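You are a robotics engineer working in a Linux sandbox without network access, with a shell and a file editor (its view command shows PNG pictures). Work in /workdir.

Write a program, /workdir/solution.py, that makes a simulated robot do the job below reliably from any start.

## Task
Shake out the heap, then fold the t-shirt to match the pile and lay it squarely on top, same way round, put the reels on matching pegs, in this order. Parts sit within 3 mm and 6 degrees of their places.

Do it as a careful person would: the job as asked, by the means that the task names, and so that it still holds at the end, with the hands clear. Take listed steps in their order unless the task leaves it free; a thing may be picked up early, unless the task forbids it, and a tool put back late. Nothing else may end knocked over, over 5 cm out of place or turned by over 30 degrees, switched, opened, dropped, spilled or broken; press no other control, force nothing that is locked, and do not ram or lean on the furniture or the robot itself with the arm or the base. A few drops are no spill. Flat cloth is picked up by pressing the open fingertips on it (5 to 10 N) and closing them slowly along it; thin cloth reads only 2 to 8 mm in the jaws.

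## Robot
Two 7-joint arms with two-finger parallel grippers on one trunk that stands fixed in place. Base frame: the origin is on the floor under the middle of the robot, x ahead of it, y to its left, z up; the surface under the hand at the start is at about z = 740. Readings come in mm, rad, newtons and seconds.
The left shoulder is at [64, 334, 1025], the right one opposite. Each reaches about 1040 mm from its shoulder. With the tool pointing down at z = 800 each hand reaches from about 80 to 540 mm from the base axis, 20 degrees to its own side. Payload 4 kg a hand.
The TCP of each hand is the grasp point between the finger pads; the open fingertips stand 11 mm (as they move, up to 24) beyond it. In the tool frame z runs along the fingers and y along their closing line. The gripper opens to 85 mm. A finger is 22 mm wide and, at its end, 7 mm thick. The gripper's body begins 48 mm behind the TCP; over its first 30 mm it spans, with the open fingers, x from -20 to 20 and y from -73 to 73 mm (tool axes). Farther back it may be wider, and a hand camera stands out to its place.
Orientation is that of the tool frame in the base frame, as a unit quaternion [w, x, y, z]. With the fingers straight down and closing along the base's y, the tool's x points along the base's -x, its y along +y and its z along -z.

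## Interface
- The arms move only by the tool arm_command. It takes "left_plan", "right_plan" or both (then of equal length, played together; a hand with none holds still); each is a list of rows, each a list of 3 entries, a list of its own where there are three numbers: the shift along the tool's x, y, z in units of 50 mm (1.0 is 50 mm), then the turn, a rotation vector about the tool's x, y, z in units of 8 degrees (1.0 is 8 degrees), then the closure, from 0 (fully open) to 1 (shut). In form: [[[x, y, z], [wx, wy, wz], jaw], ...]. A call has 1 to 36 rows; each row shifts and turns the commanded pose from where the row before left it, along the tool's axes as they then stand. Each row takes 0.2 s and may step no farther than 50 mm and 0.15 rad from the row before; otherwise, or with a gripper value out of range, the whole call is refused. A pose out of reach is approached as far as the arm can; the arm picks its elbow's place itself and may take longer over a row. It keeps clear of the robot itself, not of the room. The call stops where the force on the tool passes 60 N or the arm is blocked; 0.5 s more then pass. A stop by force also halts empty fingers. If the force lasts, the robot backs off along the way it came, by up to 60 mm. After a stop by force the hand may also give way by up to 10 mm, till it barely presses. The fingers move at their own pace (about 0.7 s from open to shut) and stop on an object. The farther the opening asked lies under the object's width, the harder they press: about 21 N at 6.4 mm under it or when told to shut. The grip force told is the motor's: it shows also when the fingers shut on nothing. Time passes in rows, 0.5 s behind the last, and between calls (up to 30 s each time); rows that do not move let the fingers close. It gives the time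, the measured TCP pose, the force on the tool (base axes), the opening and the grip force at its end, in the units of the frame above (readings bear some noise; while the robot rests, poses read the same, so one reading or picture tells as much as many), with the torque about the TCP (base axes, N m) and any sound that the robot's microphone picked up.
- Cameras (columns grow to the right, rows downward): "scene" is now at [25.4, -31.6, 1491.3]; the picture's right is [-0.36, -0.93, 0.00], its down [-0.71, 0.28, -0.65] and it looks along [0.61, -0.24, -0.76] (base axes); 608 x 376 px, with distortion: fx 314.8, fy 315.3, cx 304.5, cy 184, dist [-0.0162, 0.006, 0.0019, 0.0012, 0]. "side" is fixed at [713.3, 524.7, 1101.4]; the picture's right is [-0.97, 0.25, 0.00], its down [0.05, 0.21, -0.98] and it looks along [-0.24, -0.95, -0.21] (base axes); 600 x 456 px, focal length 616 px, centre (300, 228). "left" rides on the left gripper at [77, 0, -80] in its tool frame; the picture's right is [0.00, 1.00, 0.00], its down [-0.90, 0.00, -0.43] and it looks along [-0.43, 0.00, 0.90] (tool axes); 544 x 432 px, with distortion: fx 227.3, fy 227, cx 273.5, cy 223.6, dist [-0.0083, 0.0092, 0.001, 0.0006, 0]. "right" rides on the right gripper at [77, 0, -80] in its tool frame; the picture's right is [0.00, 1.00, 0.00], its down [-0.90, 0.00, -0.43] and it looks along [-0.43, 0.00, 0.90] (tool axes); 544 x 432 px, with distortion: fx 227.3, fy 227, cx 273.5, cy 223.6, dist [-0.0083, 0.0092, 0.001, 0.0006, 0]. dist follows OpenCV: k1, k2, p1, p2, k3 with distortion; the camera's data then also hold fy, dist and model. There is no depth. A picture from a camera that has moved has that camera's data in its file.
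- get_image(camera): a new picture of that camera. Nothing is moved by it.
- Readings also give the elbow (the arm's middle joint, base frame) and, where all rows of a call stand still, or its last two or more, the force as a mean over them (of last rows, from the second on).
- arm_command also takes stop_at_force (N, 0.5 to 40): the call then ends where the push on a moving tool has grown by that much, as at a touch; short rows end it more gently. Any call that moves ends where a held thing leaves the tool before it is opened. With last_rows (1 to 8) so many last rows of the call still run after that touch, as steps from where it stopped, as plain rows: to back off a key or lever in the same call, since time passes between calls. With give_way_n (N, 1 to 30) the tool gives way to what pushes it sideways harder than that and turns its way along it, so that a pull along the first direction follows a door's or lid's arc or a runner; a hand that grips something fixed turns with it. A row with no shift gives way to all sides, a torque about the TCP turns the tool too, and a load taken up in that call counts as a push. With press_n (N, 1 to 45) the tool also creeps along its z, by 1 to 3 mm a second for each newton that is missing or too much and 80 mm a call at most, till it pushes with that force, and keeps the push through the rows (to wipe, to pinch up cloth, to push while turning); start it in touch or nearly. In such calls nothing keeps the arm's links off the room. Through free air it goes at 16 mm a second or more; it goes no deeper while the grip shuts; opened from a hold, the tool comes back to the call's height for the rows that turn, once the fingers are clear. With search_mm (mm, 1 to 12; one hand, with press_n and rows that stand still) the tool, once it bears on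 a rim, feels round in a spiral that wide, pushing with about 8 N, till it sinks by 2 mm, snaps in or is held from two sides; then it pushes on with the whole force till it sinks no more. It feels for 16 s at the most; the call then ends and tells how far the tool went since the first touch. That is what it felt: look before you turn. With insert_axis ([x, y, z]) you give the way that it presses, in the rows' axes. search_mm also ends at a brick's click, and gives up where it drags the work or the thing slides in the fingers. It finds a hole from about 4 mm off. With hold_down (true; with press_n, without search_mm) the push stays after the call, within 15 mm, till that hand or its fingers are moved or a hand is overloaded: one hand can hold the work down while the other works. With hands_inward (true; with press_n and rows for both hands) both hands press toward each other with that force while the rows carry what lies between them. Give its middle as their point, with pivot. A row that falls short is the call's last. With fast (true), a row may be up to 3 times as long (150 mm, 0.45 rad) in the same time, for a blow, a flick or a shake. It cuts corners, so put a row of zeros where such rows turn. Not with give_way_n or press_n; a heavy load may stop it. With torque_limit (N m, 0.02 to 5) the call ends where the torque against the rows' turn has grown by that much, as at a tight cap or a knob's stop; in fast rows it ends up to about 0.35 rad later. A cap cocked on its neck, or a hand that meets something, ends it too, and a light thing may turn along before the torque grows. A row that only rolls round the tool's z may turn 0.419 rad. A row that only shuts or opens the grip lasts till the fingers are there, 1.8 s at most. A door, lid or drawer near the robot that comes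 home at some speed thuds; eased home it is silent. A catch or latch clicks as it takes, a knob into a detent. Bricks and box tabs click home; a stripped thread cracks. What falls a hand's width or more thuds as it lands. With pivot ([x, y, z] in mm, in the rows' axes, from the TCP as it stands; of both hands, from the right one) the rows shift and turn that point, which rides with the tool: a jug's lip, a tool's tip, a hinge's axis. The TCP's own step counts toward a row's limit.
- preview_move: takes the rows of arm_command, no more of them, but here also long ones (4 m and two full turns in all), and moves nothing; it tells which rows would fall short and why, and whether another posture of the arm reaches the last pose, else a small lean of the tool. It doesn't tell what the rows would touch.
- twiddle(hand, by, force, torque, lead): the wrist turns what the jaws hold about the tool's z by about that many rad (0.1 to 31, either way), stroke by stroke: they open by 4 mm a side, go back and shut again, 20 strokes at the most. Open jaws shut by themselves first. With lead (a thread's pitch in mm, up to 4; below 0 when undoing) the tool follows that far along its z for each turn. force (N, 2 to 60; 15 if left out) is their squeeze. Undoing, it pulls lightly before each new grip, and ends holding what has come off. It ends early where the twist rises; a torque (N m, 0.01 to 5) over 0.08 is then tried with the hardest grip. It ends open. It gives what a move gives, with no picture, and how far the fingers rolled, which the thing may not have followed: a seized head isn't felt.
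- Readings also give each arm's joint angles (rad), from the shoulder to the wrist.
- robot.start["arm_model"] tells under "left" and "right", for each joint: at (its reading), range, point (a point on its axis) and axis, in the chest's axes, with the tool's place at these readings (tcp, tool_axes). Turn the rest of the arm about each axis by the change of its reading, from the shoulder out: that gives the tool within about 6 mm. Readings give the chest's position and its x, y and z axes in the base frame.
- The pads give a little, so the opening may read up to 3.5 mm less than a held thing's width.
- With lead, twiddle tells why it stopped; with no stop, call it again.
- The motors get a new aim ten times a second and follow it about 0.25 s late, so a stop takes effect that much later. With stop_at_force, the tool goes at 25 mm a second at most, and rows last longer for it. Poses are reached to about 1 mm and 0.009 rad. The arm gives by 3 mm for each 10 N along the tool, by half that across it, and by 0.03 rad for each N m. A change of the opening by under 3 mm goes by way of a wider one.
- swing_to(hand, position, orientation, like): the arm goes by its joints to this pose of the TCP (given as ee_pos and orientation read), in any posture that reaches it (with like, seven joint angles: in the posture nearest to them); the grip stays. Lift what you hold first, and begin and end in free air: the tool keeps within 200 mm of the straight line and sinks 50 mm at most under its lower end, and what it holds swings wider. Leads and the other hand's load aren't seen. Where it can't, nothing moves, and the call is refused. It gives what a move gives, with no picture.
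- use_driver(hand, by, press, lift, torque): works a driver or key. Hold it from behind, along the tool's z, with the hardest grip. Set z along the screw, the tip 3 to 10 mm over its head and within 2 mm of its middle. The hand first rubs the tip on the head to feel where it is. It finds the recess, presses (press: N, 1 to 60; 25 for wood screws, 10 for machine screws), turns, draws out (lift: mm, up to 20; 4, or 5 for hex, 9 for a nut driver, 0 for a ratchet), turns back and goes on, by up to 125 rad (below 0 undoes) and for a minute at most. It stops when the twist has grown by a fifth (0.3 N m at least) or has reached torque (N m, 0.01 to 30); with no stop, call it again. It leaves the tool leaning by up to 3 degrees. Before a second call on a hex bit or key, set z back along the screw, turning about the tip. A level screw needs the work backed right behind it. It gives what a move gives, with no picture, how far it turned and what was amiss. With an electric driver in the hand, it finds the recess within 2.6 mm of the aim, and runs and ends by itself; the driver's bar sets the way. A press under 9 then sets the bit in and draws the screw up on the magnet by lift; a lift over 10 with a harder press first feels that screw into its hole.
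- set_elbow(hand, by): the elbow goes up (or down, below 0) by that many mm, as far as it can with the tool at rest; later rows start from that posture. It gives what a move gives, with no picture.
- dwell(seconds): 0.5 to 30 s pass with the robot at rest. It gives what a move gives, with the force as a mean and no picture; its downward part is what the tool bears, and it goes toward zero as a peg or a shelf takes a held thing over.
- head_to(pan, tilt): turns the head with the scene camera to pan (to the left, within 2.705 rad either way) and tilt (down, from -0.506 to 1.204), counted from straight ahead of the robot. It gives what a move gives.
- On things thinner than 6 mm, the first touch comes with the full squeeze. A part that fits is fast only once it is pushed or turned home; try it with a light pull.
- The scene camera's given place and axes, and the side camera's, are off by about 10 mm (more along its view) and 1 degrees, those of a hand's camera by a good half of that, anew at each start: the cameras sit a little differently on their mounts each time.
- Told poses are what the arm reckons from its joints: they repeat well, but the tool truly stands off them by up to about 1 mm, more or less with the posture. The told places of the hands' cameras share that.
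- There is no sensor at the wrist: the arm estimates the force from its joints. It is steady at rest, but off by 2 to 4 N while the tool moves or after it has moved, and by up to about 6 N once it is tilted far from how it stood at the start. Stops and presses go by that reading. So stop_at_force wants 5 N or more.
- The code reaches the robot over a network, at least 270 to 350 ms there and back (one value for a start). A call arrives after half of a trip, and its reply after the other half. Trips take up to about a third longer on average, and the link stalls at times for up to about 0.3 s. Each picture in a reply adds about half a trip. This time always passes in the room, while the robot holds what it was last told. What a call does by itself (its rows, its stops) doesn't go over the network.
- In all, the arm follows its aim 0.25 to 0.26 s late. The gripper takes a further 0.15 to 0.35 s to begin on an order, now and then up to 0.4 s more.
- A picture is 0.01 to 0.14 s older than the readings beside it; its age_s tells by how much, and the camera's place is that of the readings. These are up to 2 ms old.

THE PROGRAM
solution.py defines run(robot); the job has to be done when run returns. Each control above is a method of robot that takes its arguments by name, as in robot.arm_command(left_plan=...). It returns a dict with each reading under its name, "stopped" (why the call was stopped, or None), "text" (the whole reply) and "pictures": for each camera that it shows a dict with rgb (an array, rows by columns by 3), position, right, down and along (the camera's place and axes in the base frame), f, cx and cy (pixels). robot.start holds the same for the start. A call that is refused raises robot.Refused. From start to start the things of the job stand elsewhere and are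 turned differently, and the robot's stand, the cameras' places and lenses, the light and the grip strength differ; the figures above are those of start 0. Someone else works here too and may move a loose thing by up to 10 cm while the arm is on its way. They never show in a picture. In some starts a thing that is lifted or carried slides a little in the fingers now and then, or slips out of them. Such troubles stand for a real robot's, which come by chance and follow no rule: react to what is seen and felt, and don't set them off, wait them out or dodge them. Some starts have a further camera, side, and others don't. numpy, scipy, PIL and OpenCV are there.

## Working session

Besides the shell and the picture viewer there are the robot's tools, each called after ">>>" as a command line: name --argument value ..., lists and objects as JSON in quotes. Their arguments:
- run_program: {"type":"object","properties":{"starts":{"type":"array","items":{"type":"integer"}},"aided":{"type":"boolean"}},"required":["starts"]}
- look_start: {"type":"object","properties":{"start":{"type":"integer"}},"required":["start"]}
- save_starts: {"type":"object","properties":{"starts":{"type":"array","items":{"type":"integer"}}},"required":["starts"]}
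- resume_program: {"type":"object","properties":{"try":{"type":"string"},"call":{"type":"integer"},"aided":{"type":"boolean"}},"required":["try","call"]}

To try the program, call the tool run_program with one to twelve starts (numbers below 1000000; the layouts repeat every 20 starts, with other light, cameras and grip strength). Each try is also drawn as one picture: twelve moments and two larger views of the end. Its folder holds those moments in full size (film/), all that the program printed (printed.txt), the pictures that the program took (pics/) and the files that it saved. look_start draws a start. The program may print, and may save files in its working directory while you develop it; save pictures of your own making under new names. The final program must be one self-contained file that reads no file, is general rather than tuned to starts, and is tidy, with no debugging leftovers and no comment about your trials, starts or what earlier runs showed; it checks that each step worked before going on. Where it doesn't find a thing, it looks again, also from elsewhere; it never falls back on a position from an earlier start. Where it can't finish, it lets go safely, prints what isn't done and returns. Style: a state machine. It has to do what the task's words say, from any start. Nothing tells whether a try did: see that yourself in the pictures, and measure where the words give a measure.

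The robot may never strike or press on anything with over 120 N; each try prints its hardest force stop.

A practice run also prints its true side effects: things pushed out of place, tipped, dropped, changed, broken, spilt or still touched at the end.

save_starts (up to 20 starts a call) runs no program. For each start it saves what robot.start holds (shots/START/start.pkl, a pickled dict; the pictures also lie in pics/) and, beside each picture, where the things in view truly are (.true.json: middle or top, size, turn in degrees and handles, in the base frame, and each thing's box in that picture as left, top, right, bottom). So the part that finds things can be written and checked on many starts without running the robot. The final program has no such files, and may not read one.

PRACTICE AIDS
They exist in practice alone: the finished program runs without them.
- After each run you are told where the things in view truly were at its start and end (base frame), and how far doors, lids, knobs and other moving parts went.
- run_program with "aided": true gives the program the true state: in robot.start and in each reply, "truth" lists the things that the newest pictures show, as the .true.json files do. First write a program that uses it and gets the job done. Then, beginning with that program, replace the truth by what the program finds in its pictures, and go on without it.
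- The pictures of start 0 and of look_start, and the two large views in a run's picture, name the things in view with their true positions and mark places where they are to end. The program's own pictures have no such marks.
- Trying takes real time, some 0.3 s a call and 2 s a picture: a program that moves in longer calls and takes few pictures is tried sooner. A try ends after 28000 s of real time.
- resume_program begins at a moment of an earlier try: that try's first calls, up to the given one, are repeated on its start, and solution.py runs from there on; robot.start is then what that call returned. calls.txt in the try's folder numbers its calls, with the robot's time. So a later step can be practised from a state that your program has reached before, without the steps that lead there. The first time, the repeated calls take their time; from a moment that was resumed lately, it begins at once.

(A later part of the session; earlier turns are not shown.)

```bash
cd /workdir; wc -l src/*.py dev/*.py; ls runs
```

```text
   319 src/a_motion.py
   275 src/b_vision.py
   172 src/c_cloth.py
    44 src/d_eyes.py
   417 src/e_shirt.py
   281 src/f_reels.py
   188 src/g_job.py
     8 dev/P.py
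    14 dev/an12.py
    16 dev/an15.py
    17 dev/an16.py
    14 dev/calib_all.py
     9 dev/crop.py
    56 dev/exp10.py
    73 dev/exp11.py
    35 dev/exp12.py
    29 dev/exp13.py
    26 dev/exp14.py
    29 dev/exp15.py
   130 dev/exp8.py
    14 dev/exp9.py
    22 dev/fake.py
    16 dev/flats.py
    39 dev/hooks.py
   156 dev/lib.py
    16 dev/m.py
    17 dev/mont.py
    19 dev/ov.py
    19 dev/ov2.py
    14 dev/q.py
    23 dev/show.py
    24 dev/stages.py
    20 dev/t.py
    16 dev/tmp.py
     9 dev/tmp2.py
  2576 total
002_start18
003_start0
004_start0
004_start1
005_start0
005_start1
005_start2
005_start3
006_start0
007_start0
007_start1
007_start12
007_start15
007_start17
007_start19
007_start2
007_start3
007_start4
007_start5
007_start6
007_start7
008_start0
008_start1
008_start10
008_start11
008_start2
008_start3
008_start4
008_start5
008_start6
008_start7
008_start8
008_start9
009_start10
009_start11
009_start12
009_start13
009_start14
009_start15
009_start16
009_start17
009_start18
009_start19
009_start8
009_start9
010_start12
010_start13
010_start14
010_start15
010_start16
010_start17
010_start18
010_start19
010_start20
010_start21
010_start22
010_start23
011_start24
011_start25
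011_start26
011_start27
011_start28
011_start29
011_start30
011_start31
011_start32
011_start33
011_start34
011_start35
012_start40
012_start41
012_start43
012_start45
012_start47
012_start48
012_start49
012_start51
012_start52
012_start54
012_start56
012_start59
013_start0
013_start1
013_start10
013_start11
013_start2
013_start3
013_start4
013_start5
013_start6
013_start7
013_start8
013_start9
014_start12
014_start13
014_start14
014_start15
014_start16
014_start17
014_start18
014_start19
014_start20
014_start22
014_start27
014_start51
015_start60
015_start62
015_start63
015_start64
015_start66
015_start67
015_start69
015_start70
015_start73
015_start75
015_start76
015_start79
016_start80
016_start81
016_start83
016_start84
016_start85
016_start86
016_start87
016_start88
016_start90
016_start91
016_start92
016_start94
```

```bash
cd /workdir; cat src/a_motion.py src/b_vision.py
```

```text
import contextlib
import functools
import itertools

import cv2
import numpy as np
from scipy.ndimage import binary_fill_holes, map_coordinates, maximum_filter1d
from scipy.optimize import least_squares
from scipy.spatial import cKDTree
from scipy.spatial.transform import Rotation

# Millimetres and degrees in the base frame, unless said otherwise.
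LEFT, RIGHT = "left", "right"
HANDS, OTHER = (LEFT, RIGHT), {LEFT: RIGHT, RIGHT: LEFT}
TABLE = 740.0
SHOULDER = {LEFT: np.array([60.0, 330.0, 1025.0]), RIGHT: np.array([60.0, -330.0, 1025.0])}
UPPER_ARM, FOREARM, WRIST_TO_TIP = 421.0, 314.0, 334.0
TCP_TO_TIP = 24.3
FULL_OPENING = 85.0
REST = {LEFT: (440.0, 470.0, 960.0), RIGHT: (450.0, -450.0, 960.0)}
WALL_Y = -670.0
# The arms keep off the table's cluttered left end: beyond these x and y, and below these z.
CLUTTER = np.array([(440.0, 530.0, TABLE + 110), (660.0, 515.0, TABLE + 280)])
HOVER = 115.0
TOOL_DOWN = Rotation.from_euler("x", 180, degrees=True)

# Balls (x, y, z from the fingertips in tool axes, radius) that cover a hand.
HAND_BALLS = np.array([
    (0, 14, -20, 16), (0, -14, -20, 16), (0, 34, -68, 26), (0, -34, -68, 26), (0, 26, -108, 38),
    (0, -26, -108, 38), (0, 0, -160, 48), (77, 0, -122, 40), (-35, 0, -175, 40), (55, 0, -190, 42),
    (0, 0, -225, 48), (0, 0, -280, 50), (0, 0, -334, 56)], float)
TRUNK_BALLS = np.array([(0, 0, z, 125) for z in (800, 920, 1040, 1160, 1280, 1400, 1500)], float)

# Paces as (mm, rad) for each row.
GENTLE, BRISK, FAST = (48.0, 0.145), (80.0, 0.26), (130.0, 0.40)


class Setback(Exception):
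    """A step did not have its effect."""


def vec(*values):
    return np.hstack(values).astype(float)


def unit(v):
    return v / (np.linalg.norm(v, axis=-1, keepdims=True) + 1e-9)


def length(v):
    return np.linalg.norm(v, axis=-1)


def bearing(v):
    return np.degrees(np.arctan2(v[..., 1], v[..., 0]))


def towards(angle):
    a = np.radians(angle)
    return np.stack([np.cos(a), np.sin(a)], -1)


def wrap(angle, period=360.0):
    return (angle + period / 2) % period - period / 2


def turned(points, angle):
    c, s = towards(angle)
    return np.asarray(points, float) @ np.array([[c, s], [-s, c]])


# ---------------------------------------------------------------------------------------------
# Arms. A pose is (x, y, z, lean x, lean y, yaw): the place of the shut fingertips, how far and
# which way the fingers point off the vertical, and the side that the hand's camera is on.
# ---------------------------------------------------------------------------------------------

def rotation_of(pose):
    a = np.radians(pose[..., 3:])
    swing = np.stack([a[..., 1], -a[..., 0], 0 * a[..., 0]], -1)
    return Rotation.from_rotvec(swing) * Rotation.from_rotvec(a[..., 2:] * [0, 0, 1]) * TOOL_DOWN


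def arm_bearing(hand, pose):
    return bearing(pose[..., :3] - WRIST_TO_TIP * rotation_of(pose).apply([0, 0, 1]) - SHOULDER[hand])


def unwound(hand, pose):
    """The same pose with its yaw counted the way the wrist's roll joint reaches it."""
    middle = arm_bearing(hand, pose)
    return vec(pose[:5], middle + wrap(pose[5] - middle))


def tip_rise(opening):
    """How far the fingertips draw back when they open this wide."""
    return 56 * (1 - np.sqrt(1 - (max(opening / 2 - 6.2, 0) / 56) ** 2))


def arm_shape(hand, poses):
    """For each pose, the balls that cover the arm and a cost that grows near the arm's limits."""
    axes = rotation_of(poses).as_matrix()
    centres = poses[:, None, :3] + np.einsum("nij,kj->nki", axes, HAND_BALLS[:, :3])
    wrist, shoulder = centres[:, -1], SHOULDER[hand]
    span = length(wrist - shoulder)
    along = unit(wrist - shoulder)
    upward = unit(vec(0, 0, 1) - along * along[:, 2:])
    run = np.clip((span ** 2 + UPPER_ARM ** 2 - FOREARM ** 2) / (2 * span), -UPPER_ARM, UPPER_ARM)
    elbow = shoulder + along * run[:, None] + upward * np.sqrt(UPPER_ARM ** 2 - run ** 2)[:, None]
    links = [wrist + (elbow - wrist) * t for t in (0.25, 0.5, 0.75, 1)] + [(elbow + shoulder) / 2]
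    radii = vec(HAND_BALLS[:, 3], np.full(len(links), 54))
    centres = np.concatenate([centres, np.stack(links, 1)], 1)
    balls = np.concatenate([centres, np.broadcast_to(radii[:, None], centres.shape[:2] + (1,))], -1)

    bend = np.degrees(np.arccos(np.clip(np.sum(unit(wrist - elbow) * axes[:, :, 2], -1), -1, 1)))
    roll = np.abs(poses[:, 5] - bearing(along))
    elbow_ahead = np.sum((elbow - shoulder)[:, :2] * unit(along[:, :2]), -1)
    lowest, rightmost = ((balls[:, 4:, k] - balls[:, 4:, 3]).min(1) for k in (2, 1))
    off_clutter = np.min([length(np.maximum((corner - centres) * (1, 1, -1), 0)) - radii for corner in CLUTTER], (0, 2))
    excess = [(20 - off_clutter) / 4, (span - 708) / 2, (320 - span) / 8, (bend - 104) / 2, (roll - 140) / 4, (100 - elbow_ahead) / 25,
              (TABLE + 35 - lowest) / 3, (WALL_Y - rightmost) / 3, (15 - clearance(balls, TRUNK_BALLS)) / 6]
    return balls, sum(np.maximum(e, 0) ** 2 for e in excess)


def joint_angles(hand, pose):
    """The posture with the elbow up that reaches this pose (rad); the right arm mirrors the left."""
    rotation = rotation_of(pose)
    wrist = pose[:3] - WRIST_TO_TIP * rotation.apply([0, 0, 1]) - SHOULDER[hand]
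    elbow = np.arccos(np.clip((wrist @ wrist - UPPER_ARM ** 2 - FOREARM ** 2) / (2 * UPPER_ARM * FOREARM), -1, 1))
    pan = np.arctan2(wrist[1], wrist[0])
    lift = np.arctan2(length(wrist[:2]), wrist[2]) - np.arctan2(FOREARM * np.sin(elbow),
                                                                UPPER_ARM + FOREARM * np.cos(elbow))
    forearm = Rotation.from_euler("ZY", [pan, lift + elbow])
    twist, bend, roll = (forearm.inv() * rotation * Rotation.from_euler("z", np.pi)).as_euler("ZYZ")
    if abs(twist) > 2.0:
        twist, bend, roll = wrap(twist + np.pi, 2 * np.pi), -bend, wrap(roll + np.pi, 2 * np.pi)
    side = 1 if hand == LEFT else -1
    return [float(q) for q in (-side * pan, lift, 0, elbow, side * twist, bend, side * roll)]


def clearance(balls, others):
    gaps = length(balls[:, :, None, :3] - others[:, :3]) - balls[:, :, None, 3] - others[:, 3]
    return gaps.min((1, 2))


FREE_LEANS = np.vstack([np.zeros((1, 2))] + [
    tilt * towards(np.arange(0, 360, 20.0)) for tilt in (7, 14, 21, 28, 36, 44, 52, 62, 74)])


def settle(aims, level=False, before=None, beside=None):
    """Leans the aimed poses as little as reach and the room between the arms allow.

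    With level, one fingertip is not readily raised over the other. beside is the pose of a hand that
    stays where it is. Returns the poses and their cost."""
    options = {}
    for hand, aim in aims.items():
        leans = np.vstack([aim[3:5], FREE_LEANS, np.arange(-56, 57, 4.0)[:, None] * towards(aim[5])])
        poses = np.tile(aim, (len(leans), 1))
        poses[:, 3:5] = leans
        balls, cost = arm_shape(hand, poses)
        cost += (length(leans - aim[3:5]) / 20) ** 2 + level * ((leans - aim[3:5]) @ towards(aim[5] + 90) / 4) ** 2
        if before:
            cost += (length(leans - before[hand][3:5]) / 40) ** 2
        options[hand] = poses, balls, cost
    for hand, pose in (beside or {}).items():
        options[hand] = pose[None], arm_shape(hand, pose[None])[0], np.zeros(1)
    picks = {hand: np.argmin(option[2]) for hand, option in options.items()}
    crowding = 0.0
    if len(options) == 2:
        for hand, other in [HANDS, HANDS[::-1]] * 2:
            gap = clearance(options[hand][1], options[other][1][picks[other]])
            crowded = (np.maximum(40 - gap, 0) / 12) ** 2 + (np.maximum(15 - gap, 0) / 3) ** 2
            picks[hand] = np.argmin(options[hand][2] + crowded)
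            crowding = crowded[picks[hand]]
    poses = {hand: options[hand][0][picks[hand]] for hand in aims}
    return poses, crowding + sum(options[hand][2][picks[hand]] for hand in aims)


def reach_for(hand, place, yaw=None, lean=(0, 0), beside=None):
    """A pose of one hand at this place; the camera faces outward unless a yaw is given."""
    place = np.asarray(place, float)
    aim = vec(place, lean, bearing(place - SHOULDER[hand]) if yaw is None else yaw)
    return settle({hand: unwound(hand, aim)}, beside=beside)[0][hand]


def vantage(hand, target, distance, yaws=None, lean=(0, 0), beside=None):
    """A pose that points the fingers at the target from this far, so the hand's camera has it in view."""
    outward = bearing(target - SHOULDER[hand])
    yaws = outward + np.arange(-120, 121, 30) if yaws is None else yaws
    poses = np.array([vec(target, tilt, outward + wrap(yaw - outward))
                      for tilt in np.vstack([lean, FREE_LEANS]) for yaw in yaws])
    poses[:, :3] -= distance * rotation_of(poses).apply([0, 0, 1])
    balls, cost = arm_shape(hand, poses)
    cost += (length(poses[:, 3:5] - lean) / 15) ** 2 + ((poses[:, 5] - outward) / 200) ** 2
    for other, pose in (beside or {}).items():
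        cost += (np.maximum(50 - clearance(balls, arm_shape(other, pose[None])[0][0]), 0) / 6) ** 2
    return poses[np.argmin(cost)]


def plan_grips(paths, closings, hands=None, level=True):
    """Chooses a hand and a yaw for each path; returns the poses along the paths and their cost.

    A path's rows are poses whose yaw counts from the grip, which closes along the given bearing."""
    plans = []
    for order in [hands] if hands else itertools.permutations(HANDS, len(paths)):
        for sides in itertools.product((90, -90), repeat=len(paths)):
            yaws = [unwound(hand, vec(path[0][:5], closing + side))[5]
                    for hand, path, closing, side in zip(order, paths, closings, sides)]
            stops, total = [], 0.0
            for row in zip(*paths):
                aims = {hand: pose + vec(0, 0, 0, 0, 0, yaw) for hand, pose, yaw in zip(order, row, yaws)}
                poses, cost = settle(aims, level and not stops, stops[-1] if stops else None)
                stops.append(poses)
                total += cost
            plans.append((stops, total + raised(stops[0])[1] + raised(stops[-1])[1]))
    return min(plans, key=lambda plan: plan[1])


def shifted(poses, *shift):
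    return {hand: pose + vec(*shift, 0, 0, 0) for hand, pose in poses.items()}


def raised(poses):
    """Poses above these, in free air, and their cost."""
    return settle(shifted(poses, 0, 0, HOVER))


class Arms:
    """Moves the hands through poses and keeps the latest readings."""

    def __init__(self, robot):
        self.robot = robot
        self.readings = robot.start
        self.opening = {h: 0.0 if self.width(h) < 12 else self.width(h) for h in HANDS}

    def width(self, hand):
        return self.readings[hand + "_grip_width"]

    def force(self, hand):
        return np.array(self.readings[hand + "_contact_force"], float)

    def rotation(self, hand):
        w, x, y, z = self.readings[hand + "_orientation"]
        return Rotation.from_quat([x, y, z, w])

    def pose(self, hand):
        rotation = self.rotation(hand)
        fingers = rotation.apply([0, 0, 1])
        lean = unit(fingers[:2]) * np.degrees(np.arctan2(length(fingers[:2]), -fingers[2]))
        twist = TOOL_DOWN * rotation_of(vec(0, 0, 0, lean, 0)).inv() * rotation
        tip = self.readings[hand + "_ee_pos"] + TCP_TO_TIP * fingers
        return unwound(hand, vec(tip, lean, bearing(twist.apply([1, 0, 0]))))

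    def poses(self, hands=HANDS):
        return {hand: self.pose(hand) for hand in hands}

    def move(self, *stops, pace=GENTLE, **options):
        """Goes through the stops and returns why it ended early, if it did.

        A stop maps hands to poses. It may also hold "open" (mm, for the hands that it names),
        "rows" (the least number of rows) and its own "pace"."""
        hands = [h for h in HANDS if any(h in stop for stop in stops)]
        last, plans = self.poses(hands), {hand: [] for hand in hands}
        for stop in stops:
            goal = {h: last[h] if stop.get(h) is None else unwound(h, stop[h]) for h in hands}
            self.opening.update({h: stop["open"] for h in hands if h in stop and "open" in stop})
            for count in itertools.count(stop.get("rows", 1)):
                steps = {h: self._steps(last[h], goal[h], count) for h in hands}
                step, turn = stop.get("pace", pace)
                if all(length(s).max() <= step and length(t).max() <= turn for s, t in steps.values()):
                    break
            for hand, (shifts, turns) in steps.items():
                closure = float(np.clip(1 - self.opening[hand] / FULL_OPENING, 0, 1))
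                plans[hand] += [[(s / 50).tolist(), (np.degrees(t) / 8).tolist(), closure]
                                for s, t in zip(shifts, turns)]
            last = goal
        if any(stop.get("pace", pace)[0] > GENTLE[0] for stop in stops):
            options["fast"] = True
        for first in range(0, len(plans[hands[0]]), 36):
            rows = {hand + "_plan": plan[first:first + 36] for hand, plan in plans.items()}
            self.readings = self.robot.arm_command(**rows, **options)
            if self.readings["stopped"]:
                return self.readings["stopped"]
        if any(length(self.pose(h)[:3] - last[h][:3]) > 15 for h in hands) and "press_n" not in options:
            return "a hand fell short of its aim"
        return None

    @staticmethod
    def _steps(start, goal, count):
        poses = np.linspace(start, goal, count + 1)
        rotations = rotation_of(poses)
        tcp = poses[:, :3] - TCP_TO_TIP * rotations.apply([0, 0, 1])
        back = rotations[:-1].inv()
        return back.apply(np.diff(tcp, axis=0)), (back * rotations[1:]).as_rotvec()

    def travel(self, hand, pose):
        """Takes a hand through free air to a pose, where the arm then stands with its elbow up."""
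        if self.pose(hand)[2] < TABLE + 70:
            self.move(raised(self.poses([hand]))[0])
        rotation = rotation_of(pose)
        x, y, z, w = rotation.as_quat().tolist()
        tcp = pose[:3] - TCP_TO_TIP * rotation.apply([0, 0, 1])
        try:
            self.readings = self.robot.swing_to(hand=hand, position=tcp.tolist(), orientation=[w, x, y, z],
                                                like=joint_angles(hand, pose))
        except self.robot.Refused:
            self.move({hand: pose}, pace=BRISK)
        return length(self.pose(hand)[:3] - pose[:3]) < 10

    def rest(self, *hands):
        for hand in hands:
            pose = reach_for(hand, REST[hand])
            if length(self.pose(hand)[:3] - pose[:3]) > 20 and not self.travel(hand, pose):
                self.travel(OTHER[hand], reach_for(OTHER[hand], REST[OTHER[hand]]))
                self.travel(hand, pose)

    def set_opening(self, hands, opening):
        self.move({**dict.fromkeys(hands), "open": opening})

    def turn_head(self, pan, tilt):
        self.readings = self.robot.head_to(pan=pan, tilt=tilt)


# ---------------------------------------------------------------------------------------------
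# Pictures
# ---------------------------------------------------------------------------------------------

class Grid:
    """A raster over a level patch of the base frame: rows run along x, columns along y."""

    def __init__(self, low, high, step):
        self.low, self.step = np.array(low, float), step
        self.shape = tuple(int(n) for n in (np.array(high) - self.low) // step + 1)

    @classmethod
    def around(cls, centre, reach, step):
        return cls(centre[:2] - reach, centre[:2] + reach, step)

    def places(self, cells=None):
        cells = np.moveaxis(np.indices(self.shape), 0, -1) if cells is None else cells
        return self.low + self.step * np.asarray(cells, float)

    def cells(self, places):
        return (np.asarray(places, float) - self.low) / self.step

    def sample(self, image, places):
        cells = self.cells(places).reshape(-1, 2).T
        return map_coordinates(image.astype(np.float32), cells, order=1).reshape(np.shape(places)[:-1])

    def filled(self, outline):
        corners = np.round(self.cells(outline)[:, ::-1] * 16).astype(np.int32)
        return cv2.fillPoly(np.zeros(self.shape, np.uint8), [corners], 1, shift=4) > 0

    def outlines(self, mask, least_area):
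        """Anticlockwise outlines of the mask's patches, the largest first."""
        found, _ = cv2.findContours(mask.astype(np.uint8), cv2.RETR_EXTERNAL, cv2.CHAIN_APPROX_NONE)
        found = [self.places(c[:, 0, ::-1]) for c in found]
        found = [o if area(o) > 0 else o[::-1] for o in found if abs(area(o)) > least_area]
        return sorted(found, key=area, reverse=True)


def area(outline):
    x, y = outline.T
    return (x @ np.roll(y, -1) - y @ np.roll(x, -1)) / 2


def at_height(places, z):
    places = np.asarray(places, float)
    return np.concatenate([places, np.broadcast_to(z, places.shape[:-1])[..., None]], -1)


def disc(radius):
    return cv2.getStructuringElement(cv2.MORPH_ELLIPSE, (2 * radius + 1,) * 2)


class View:
    """A picture and its camera; mount is the camera's true turn (rad) and shift off its told place."""

    def __init__(self, picture, mount=np.zeros(6)):
        self.rgb = picture["rgb"]
        self.told_place = np.array(picture["position"], float)
        self.told_axes = Rotation.from_matrix(np.array([picture[k] for k in ("right", "down", "along")]).T)
        self.focal = vec(picture["f"], picture.get("fy", picture["f"]))
        self.centre = vec(picture["cx"], picture["cy"])
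        self.distortion = np.array(picture.get("dist", np.zeros(5)), float)
        self.remount(mount)

    def remount(self, mount):
        self.axes = (self.told_axes * Rotation.from_rotvec(mount[:3])).as_matrix()
        self.place = self.told_place + self.told_axes.apply(mount[3:])

    def pixels(self, points):
        local = (points - self.place) @ self.axes
        x, y = np.moveaxis(np.clip(local[..., :2] / np.maximum(local[..., 2:], 1e-3), -2.5, 2.5), -1, 0)
        k1, k2, p1, p2, _ = self.distortion
        r2 = x * x + y * y
        gain = 1 + k1 * r2 + k2 * r2 * r2
        return self.centre + self.focal * np.stack([x * gain + 2 * p1 * x * y + p2 * (r2 + 2 * x * x),
                                                    y * gain + 2 * p2 * x * y + p1 * (r2 + 2 * y * y)], -1)

    def on_level(self, pixels, z):
        matrix = np.array([[self.focal[0], 0, self.centre[0]], [0, self.focal[1], self.centre[1]], [0, 0, 1]])
        flat = cv2.undistortPoints(np.reshape(pixels, (-1, 1, 2)).astype(float), matrix, self.distortion)
        rays = at_height(flat[:, 0], 1.0) @ self.axes.T
        return (self.place + rays * (z - self.place[2]) / rays[:, 2:])[:, :2].reshape(np.shape(pixels))

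    def read(self, image, points):
        """The image's values where these points show; zero outside of it."""
        pixels = self.pixels(points).astype(np.float32)
        grid = pixels.reshape(-1, pixels.shape[-2], 2)
        values = cv2.remap(image, grid[..., 0], grid[..., 1], cv2.INTER_LINEAR)
        return values.reshape(pixels.shape[:-1] + image.shape[2:])

    def plan(self, image, grid, z):
        """The image as seen from straight above, for things at height z."""
        return self.read(image, at_height(grid.places(), z))

    def shows(self, points):
        return self.read(np.ones(self.rgb.shape[:2], np.float32), points) > 0.99

    def colour(self):
        """The picture with the cast taken out that the grey table and walls show."""
        rgb = cv2.GaussianBlur(self.rgb.astype(np.float32), (0, 0), 0.6) + 5
        sample = np.log(rgb[::4, ::4].reshape(-1, 3))
        tint = sample - sample.mean(1, keepdims=True)
        grey = (sample.mean(1) > np.log(55)) & (sample.max(1) < np.log(250)) & (np.ptp(tint, axis=1) < 0.33)
        return rgb / np.exp(np.median(tint[grey], 0)).astype(np.float32) if grey.any() else rgb


# ---------------------------------------------------------------------------------------------
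# Reels and pegs
# ---------------------------------------------------------------------------------------------

REEL_RADIUS, REEL_HEIGHT = 17.0, 36.0
REEL_TOP = TABLE + REEL_HEIGHT
BOARD_TOP, DISC_RADIUS, PEG_HEIGHT = TABLE + 12.5, 21.0, 34.0
WOOD_HUE = 29.0


def is_wood(colour):
    red, green, blue = np.moveaxis(np.log(np.maximum(colour, 1)), -1, 0)
    return (red - green > 0.06) & (red - green < 0.42) & (green - blue > 0.1) & (green - blue < 0.62)


def reel_holes(view, grid, z=REEL_TOP, shaded=False):
    """The middles of upright reels' tops at height z: dark holes ringed with wood, which shade discolours."""
    colour = view.plan(view.colour, grid, z)
    light = cv2.GaussianBlur(np.log(colour[..., 0] + colour[..., 1] + 1), (0, 0), 1.2 / grid.step)
    wood = (is_wood(colour) | shaded).astype(np.float32)
    ring = np.round(towards(np.arange(0, 360, 30)) * 11 / grid.step).astype(int)
    darkest = np.min([np.roll(light, r, (0, 1)) for r in ring], 0)
    wooden = np.mean([np.roll(wood, r, (0, 1)) for r in ring], 0)
    depth = np.where(wooden > 0.8, darkest - light, 0)
    peaks = (depth > 0.25) & (depth == cv2.dilate(depth, disc(int(14 / grid.step))))
    holes = []
    for hole in grid.places(np.argwhere(peaks)):
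        for _ in range(2):
            places = Grid.around(hole, 9, 0.5).places()
            value = view.read(view.colour, at_height(places, z)).sum(-1)
            distance = length(places - hole)
            rim, core = np.median(value[(distance > 7.5) & (distance < 9)]), value[distance < 4].min()
            weight = np.clip((rim - value) / (rim - core + 1e-6) - 0.3, 0, 0.4) * (distance < 8) + 1e-9
            hole = np.tensordot(weight, places, 2) / weight.sum()
        holes.append(hole)
    return np.reshape(holes, (-1, 2))


def calibrate(views, sightings):
    """The camera's mount that makes the reels' holes agree between views, and the misfit in pixels.

    sightings holds, for each view, the holes as they show with the camera where it is told to be."""
    pixels = [view.pixels(at_height(holes, REEL_TOP)) for view, holes in zip(views, sightings)]
    marks = max(sightings, key=len)
    pairs = [cKDTree(marks).query(holes) for holes in sightings]
    pairs = [(seen[gap < 24], index[gap < 24]) for seen, (gap, index) in zip(pixels, pairs)]
    slack = vec([np.radians(0.8)] * 3, 5, 5, 10)

    def misfit(values):
        points = at_height(values[6:].reshape(-1, 2), REEL_TOP)
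        for view in views:
            view.remount(values[:6] * slack)
        errors = [(view.pixels(points[index]) - seen).ravel() for view, (seen, index) in zip(views, pairs)]
        return vec(*errors, 0.2 * values[:6])

    fit = least_squares(misfit, vec(np.zeros(6), marks.ravel()), loss="soft_l1", f_scale=0.5, max_nfev=25)
    return fit.x[:6] * slack, np.sqrt(np.mean(misfit(fit.x) ** 2))


def chroma(colour):
    """Hue and saturation as a vector: red lies along the first axis, grey at the origin."""
    return colour @ np.array([[1, -0.5, -0.5], [0, 0.866, -0.866]]).T / (colour.max(-1, keepdims=True) + 1e-6)


def wool_chroma(view, place, foot=TABLE):
    """The colour of a reel's side, the longer the better this view shows it."""
    offset = view.place[:2] - place
    slant = length(offset) / (view.place[2] - foot)
    around = place + 15 * towards(bearing(offset) + np.linspace(-35, 35, 7))
    values = chroma(view.read(view.colour, np.stack([at_height(around, foot + z) for z in (8, 12, 16, 20)])))
    return np.mean(values * length(values)[..., None] ** 2, (0, 1)) * np.clip((slant - 0.15) / 0.25, 0, 1)


def fit_circle(view, centre, radius, z):
    """Moves a circle onto the sharpest change of colour around it; also gives the share that fits."""
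    spokes, radii = towards(np.arange(0, 360, 7.5)), radius + np.arange(-5, 5.01, 0.25)
    for _ in range(3):
        places = centre + spokes[:, None] * radii[:, None]
        colour = np.sqrt(view.read(view.colour, at_height(places, z)))
        change = length(colour[:, 8:] - colour[:, :-8])
        edge = places[np.arange(len(spokes)), change.argmax(1) + 4]
        fit = least_squares(lambda v: vec(length(edge - v[:2]) - v[2], 0.7 * (v[2] - radius)), vec(centre, radius),
                            loss="cauchy", f_scale=0.6)
        centre = fit.x[:2]
    return centre, np.mean(np.abs(fit.fun) < 1.3)


def peg_discs(view, grid):
    """The coloured discs that the pegs stand on, as rows of x, y and hue."""
    colour = cv2.GaussianBlur(view.plan(view.colour, grid, BOARD_TOP), (0, 0), 1.0 / grid.step)
    root, values = np.sqrt(colour), chroma(colour)
    brown = (length(values) > 0.15) & (np.abs(bearing(values) - 22) < 25)
    steps, insides, boards = [], [], []
    for spoke in towards(np.arange(0, 360, 22.5)):
        inner, outer = (np.round(spoke * (DISC_RADIUS + k) / grid.step).astype(int) for k in (-4, 4))
        steps.append(length(np.roll(root, inner, (0, 1)) - np.roll(root, outer, (0, 1))))
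        insides.append(np.roll(values, inner, (0, 1)))
        boards.append(np.roll(brown, outer, (0, 1)))
    inside = np.mean(insides, 0)
    even = (np.mean(length(np.array(insides) - inside), 0) < 0.12) & (length(inside) > 0.3)
    score = np.where(even & (np.mean(boards, 0) > 0.7), np.sort(steps, 0)[3], 0).astype(np.float32)
    peaks = np.argwhere((score > 1.2) & (score == cv2.dilate(score, disc(int(DISC_RADIUS / grid.step)))))
    circles = [(*fit_circle(view, grid.places(cell), DISC_RADIUS, BOARD_TOP), inside[tuple(cell)]) for cell in peaks]
    return np.reshape([vec(centre, bearing(hue)) for centre, share, hue in circles if share > 0.6], (-1, 3))


def wool_and_wood(view, hue):
    """How much each pixel has the colour of this wool, and how much that of a reel's pale wood."""
    values = chroma(view.colour)
    least = 0.46 if abs(wrap(hue - WOOD_HUE)) < 24 else 0.26
    wool = np.exp(-(wrap(bearing(values) - hue) / 14) ** 2) * np.clip((length(values) - least) / 0.1, 0, 1)
    pale = np.clip(view.colour[..., 0] / np.median(view.colour[..., 0]) / 0.25 - 3.2, 0, 1)
    wood = np.exp(-(length(values - 0.35 * towards(WOOD_HUE)) / 0.13) ** 2) * pale
    return np.stack([wool, wood], -1).astype(np.float32)


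def wool_patches(view, grid, hue):
    """Places where this wool's colour shows, the plainest first."""
    share = cv2.GaussianBlur(view.plan(wool_and_wood(view, hue), grid, TABLE + 24)[..., 0], (0, 0), 8 / grid.step)
    peaks = np.argwhere((share > 0.4) & (share == cv2.dilate(share, disc(int(16 / grid.step)))))
    return grid.places(peaks[np.argsort(-share[tuple(peaks.T)])])


def reel_likeness(view, colours, centres, axes):
    """For each pose of a reel, how well the view shows wool and wood where that pose has them."""
    sight = unit(view.place - centres)
    end_on = np.sum(sight * axes, -1, keepdims=True)
    front = unit(sight - end_on * axes)
    basis = np.stack([front, np.cross(axes, front), axes * np.sign(end_on + 1e-9)], 1)

    def shares(radii, angles, levels):
        model = [vec(r * towards(a), h) for r in radii for a in angles for h in levels]
        return view.read(colours, centres[:, None] + np.array(model) @ basis).mean(1)

    side = shares([16], (-62, -40, -14, 14, 40, 62), (-12, -6, 0, 6, 11))[:, 0]
    rims = shares([17], (-50, -17, 17, 50), (-16.3, 16.3)) @ (-0.5, 1)
    face = shares([8, 14.5], range(0, 360, 45), [18]) @ (-1, 1)
    beside = shares([21], (-95, 95), (-9, 0, 9))[:, 0]
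    facing = np.abs(end_on[:, 0])
    return (1 - 0.6 * facing ** 2) * (side + 0.4 * rims) + 0.84 * facing ** 2 * face - 0.4 * beside


def fit_reel(views, pegs, peg, place):
    """The middle and the axis of this peg's reel near a place, however it lies, and how well the views agree."""
    random = np.random.default_rng(0)
    colours = [wool_and_wood(view, pegs[peg, 2]) for view in views]
    own_disc = at_height(pegs[peg, :2] + (DISC_RADIUS + 1) * towards(np.arange(0, 360, 15)), BOARD_TOP)
    for view, colour in zip(views, colours):
        doubt = cv2.fillConvexPoly(np.ones(colour.shape[:2], np.float32), view.pixels(own_disc).astype(np.int32), 0.7)
        colour[..., 0] *= doubt
    count = 6000
    kind = random.random((count, 1))
    axes = unit(random.normal(size=(count, 3)) * np.select([kind < 0.6, kind < 0.8], [vec(1, 1, 0), vec(0, 0, 1)], 1))
    centres = at_height(place + random.uniform(-32, 32, (count, 2)), TABLE + random.choice([0, 0, 0, 30, 42, 54], count))
    for spread in (4, 3, 2.2, 1.6, 1.1, 0.8, 0.5, 0.3, 0):
        centres[:, 2] = np.maximum(centres[:, 2], ground_at(centres[:, :2], pegs) + REEL_RADIUS)
        scores = np.mean([reel_likeness(view, colour, centres, axes) for view, colour in zip(views, colours)], 0)
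        best = np.repeat(np.argsort(-scores)[:int(10 + 20 * spread)], 25)
        centres = centres[best] + random.normal(0, spread, (len(best), 3))
        axes = unit(axes[best] + random.normal(0, spread / 18, (len(best), 3)))
    return centres[0], axes[0] * np.sign(axes[0, 2] + 1e-9), scores.max()


def ground_at(places, pegs):
    """The height of the board around the pegs, and of the table elsewhere."""
    return np.where(length(places[..., None, :] - pegs[:, :2]).min(-1) < 39, BOARD_TOP, TABLE)
```

```bash
cd /workdir; cat src/c_cloth.py src/d_eyes.py
```

```text
# ---------------------------------------------------------------------------------------------
# Cloth. In a garment's own frame, d runs from the collar's corners toward the hem and u across.
# ---------------------------------------------------------------------------------------------

SHIRT_LENGTH, HEM_WIDTH = 385.0, 282.0
NECK_CORNER, SHOULDER_SEAM = (0.0, 48.0), (46.0, 122.0)
CLOTH_LEVEL = TABLE + 4
PILE_TOP = TABLE + 41
PILE_LEVEL, STACK_LEVEL = PILE_TOP - 13, PILE_TOP + 10
PILE_LENGTH, PILE_WIDTH = 195.0, 172.0
CLOTH_GRID = Grid((150, -520), (900, 560), 2.0)


class Frame:
    """A garment's frame on the table."""

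    def __init__(self, origin, angle):
        self.origin, self.angle = np.array(origin, float), wrap(angle)
        self.along, self.across = towards(angle), towards(angle + 90)

    def place(self, d, u):
        return self.origin + d * self.along + u * self.across

    def local(self, places):
        return turned(places - self.origin, -self.angle)


def teal(view):
    """How much each pixel has the colour of the shirts, from 0 to 1."""
    red, green, blue = np.moveaxis(np.log(view.colour + 4), -1, 0)
    return np.clip((green - red) / 0.44, 0, 1) * (np.abs(green - blue) < 0.22)


def cloth_outlines(view, z=CLOTH_LEVEL, without=None):
    """The outlines of cloth at height z, leaving out the pile that has this frame."""
    image = teal(view)
    if without:
        box = [vec(without.place(d, u), height) for d in (-12, PILE_LENGTH + 12)
               for u in (-PILE_WIDTH / 2 - 14, PILE_WIDTH / 2 + 14) for height in (TABLE, PILE_TOP)]
        cv2.fillConvexPoly(image, cv2.convexHull(view.pixels(np.array(box)).astype(np.int32)), 0)
    mask = (view.plan(image, CLOTH_GRID, z) > 0.5).astype(np.uint8)
    return CLOTH_GRID.outlines(cv2.morphologyEx(mask, cv2.MORPH_OPEN, disc(2)), 6000)


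def in_full_view(view, outline, z):
    """Whether the outline lies clear of the picture's border and of the open fingers."""
    pixels = view.pixels(at_height(outline, z))
    return pixels.min() > 4 and np.all(pixels.max(0) < (view.rgb.shape[1] - 4, view.centre[1] + 28))


def middle_of(outline):
    return (outline.min(0) + outline.max(0)) / 2


def find_print(view):
    """The pixel where the pale print of the shirt's front shows, with cloth on all sides of it, or None."""
    cloth = teal(view) > 0.5
    light = view.colour[..., 0]
    holes = (binary_fill_holes(cloth) & ~cloth).astype(np.uint8)
    count, labels, stats, middles = cv2.connectedComponentsWithStats(holes)
    for k in range(1, count):
        spot = labels == k
        if 25 < stats[k, cv2.CC_STAT_AREA] < 1300:
            around = (cv2.dilate(spot.astype(np.uint8), disc(4)) > 0) & cloth
            if np.percentile(light[spot], 70) > 1.5 * np.median(light[around]):
                return middles[k]
    return None


def resampled(line, step):
    run = vec(0, np.cumsum(length(np.diff(line, axis=0))))
    stops = np.linspace(0, run[-1], int(run[-1] / step) + 1)
    return np.stack([np.interp(stops, run, line[:, k]) for k in (0, 1)], -1)


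def inward_at(outline, tip, reach=55):
    """The direction from a point of the outline into the cloth."""
    places = Grid.around(tip, reach, 3).places().reshape(-1, 2)
    inside = CLOTH_GRID.sample(CLOTH_GRID.filled(outline), places) * (length(places - tip) < reach)
    return unit(inside @ (places - tip))


def farthest(outline, place):
    return outline[np.argmax(length(outline - place))]


def find_hem(outline, crease=None):
    """The ends of a straight edge as long as the hem with square corners, or None.

    crease is a place where a fold is known to run."""
    line = resampled(np.vstack([outline, outline[:1]]), 3)[:-1]
    ahead, behind = unit(np.roll(line, -10, 0) - line), unit(line - np.roll(line, 10, 0))
    bend = wrap(bearing(ahead) - bearing(behind))
    corners = np.flatnonzero((bend > 45) & (bend == maximum_filter1d(bend, 15, mode="wrap")))
    best = (1.0, None)
    for first, last in itertools.permutations(corners, 2):
        run = np.roll(line, -first, 0)
        count = (last - first) % len(line)
        span = length(run[count] - run[0])
        if not -45 < span - HEM_WIDTH < 20 or count * 3 > 1.3 * span:
            continue
        if crease is not None and length(run[count // 2] - crease) < 60:
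            continue
        edge = Frame(run[0], bearing(run[count - 5] - run[5]))
        local = edge.local(run)
        level, crooked = np.median(local[5:count - 4, 1]), np.std(local[5:count - 4, 1])
        sides = [local[-36:-5], local[count + 6:count + 37]]
        skew = sorted(np.ptp(side[:, 0]) + 99 * (np.ptp(side[:, 1]) < 60) for side in sides)
        ends = np.array([min(sides[0][-8:, 0].mean(), 0), max(sides[1][:8, 0].mean(), local[count, 0])])
        cost = max(skew[1] / 24, crooked / 7, abs(np.ptp(ends) - HEM_WIDTH) / 35)
        if skew[1] > 24:
            ends = np.clip(ends, -6, local[count, 0] + 6)
            cost = max(0.5 + skew[0] / 32, crooked / 2.5, abs(np.ptp(ends) - HEM_WIDTH) / 24)
        best = min(best, (cost, edge.place(ends[:, None], level)), key=lambda entry: entry[0])
    return best[1]


def fit_frame(outline, model, guess):
    """Lays the model's points onto the outline; returns the frame and each point's distance."""
    tree = cKDTree(resampled(np.vstack([outline, outline[:1]]), 0.7))
    middle = model.mean(0)

    def gaps(values):
        return tree.query(values[:2] + turned(model - middle, values[2]))[0]

    values = vec(guess.place(*middle), guess.angle)
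    for scale in (12, 3):
        values = least_squares(gaps, values, loss="cauchy", f_scale=scale, max_nfev=30,
                               jac=lambda v: np.stack([gaps(v + h) - gaps(v - h) for h in np.eye(3) / 2], -1)).x
    return Frame(values[:2] - turned(middle, values[2]), values[2]), gaps(values)


def collar_model(reaches):
    """The outline of the collar and of the shoulders out to these two values of u."""
    half = np.array([(14, 0), (12, 25), NECK_CORNER, SHOULDER_SEAM])
    line = resampled(np.vstack([half[::-1] * (1, -1), half[1:]]), 4)
    return line[(line[:, 1] > reaches[0]) & (line[:, 1] < reaches[1])]


def flat_frame(outline, hem):
    """The frame of a shirt that lies flat and square behind this hem, or None."""
    middle, angle = hem.mean(0), bearing(hem[1] - hem[0]) - 90
    guess = Frame(middle - SHIRT_LENGTH * towards(angle), angle)
    collar, gaps = fit_frame(outline, collar_model((-112, 112)), guess)
    frame = Frame(collar.origin, bearing(middle - collar.origin))
    square = max(abs(wrap(frame.angle - other)) for other in (angle, collar.angle)) < 6
    whole = abs(length(middle - frame.origin) - SHIRT_LENGTH) < 16 and length(hem[1] - hem[0]) > HEM_WIDTH - 16
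    cornered = all(length(outline - middle - side * frame.across * HEM_WIDTH / 2).min() < 21 for side in (1, -1))
    return frame if square and whole and cornered and np.percentile(gaps, 90) < 5 else None


def is_creased(view, frame):
    """Whether the dark line of a pleat or of a rolled hem shows on the body of a spread shirt."""
    body = Grid((130, -140), (SHIRT_LENGTH, 140), 2.0).places()
    light = np.log(view.read(view.colour, at_height(frame.place(body[..., :1], body[..., 1:]), CLOTH_LEVEL))[..., 1] + 5)
    dark = cv2.GaussianBlur(light, (0, 0), 4) - cv2.GaussianBlur(light, (0, 0), 1.3)
    return np.percentile(dark[10:-11, 10:-10], 99.5) > 0.09


def folded_frame(outline, angles=None):
    """The frame of a folded shirt with this outline, and the mean misfit of its shape."""
    side = PILE_WIDTH / 2
    collar = collar_model((-side, side))
    rest = np.array([collar[-1], (PILE_LENGTH - 6, side - 3), (PILE_LENGTH, 0), (PILE_LENGTH - 6, 3 - side), collar[0]])
    model = np.vstack([collar, resampled(rest, 5)])
    centre, _, angle = cv2.minAreaRect(outline.astype(np.float32))
    scaled = centre + (outline - centre) * np.sqrt(abs(area(model) / area(outline)))
    fits = [fit_frame(scaled, model, Frame(centre - PILE_LENGTH / 2 * towards(guess), guess))
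            for guess in angles or angle + np.arange(0, 360, 90)]
    return min(((frame, gaps.mean()) for frame, gaps in fits), key=lambda fit: fit[1])


# ---------------------------------------------------------------------------------------------
# Looking with the hands' cameras
# ---------------------------------------------------------------------------------------------

TABLE_GRID = Grid((200, -680), (960, 520), 1.5)
SEARCH_PLACES = [(560, -470), (700, -480), (400, -480), (560, -250), (750, -200), (350, -200), (560, 0)]


class Eyes:
    """Takes pictures; the right hand's camera is calibrated on the reels and does the measuring."""

    def __init__(self, arms):
        self.arms = arms
        self.mounts = {RIGHT: np.zeros(6)}

    def view(self, camera):
        picture = self.arms.robot.get_image(camera=camera)["pictures"][camera]
        return View(picture, self.mounts.get(camera, np.zeros(6)))

    def look(self, hand, target, distance, **stance):
        self.arms.travel(hand, vantage(hand, target, distance, beside=self.arms.poses([OTHER[hand]]), **stance))
        if self.arms.opening[hand] < FULL_OPENING:
            self.arms.set_opening([hand], FULL_OPENING)
        return self.view(hand)

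    def calibrate(self):
        """Finds the reels, calibrates on them and returns the middle of their group."""
        for place in SEARCH_PLACES:
            holes = reel_holes(self.look(RIGHT, vec(place, REEL_TOP), 220), TABLE_GRID)
            if len(holes) < 3:
                continue
            middle = vec(np.median(holes, 0), REEL_TOP)
            outward = bearing(middle - SHOULDER[RIGHT])
            views = [self.look(RIGHT, middle, distance, yaws=[outward + turn], lean=tilt * towards(outward))
                     for distance, turn, tilt in ((170, -115, 0), (130, 0, 22), (110, 110, 0), (260, 40, 10))]
            sightings = [reel_holes(view, Grid.around(middle, 280, 1.5)) for view in views]
            if sum(len(holes) >= 3 for holes in sightings) >= 3:
                mount, misfit = calibrate(views, sightings)
                if misfit < 1.0:
                    self.mounts[RIGHT] = mount
                    return middle[:2]
        raise Setback("the reels were not found, so the camera could not be calibrated")
```

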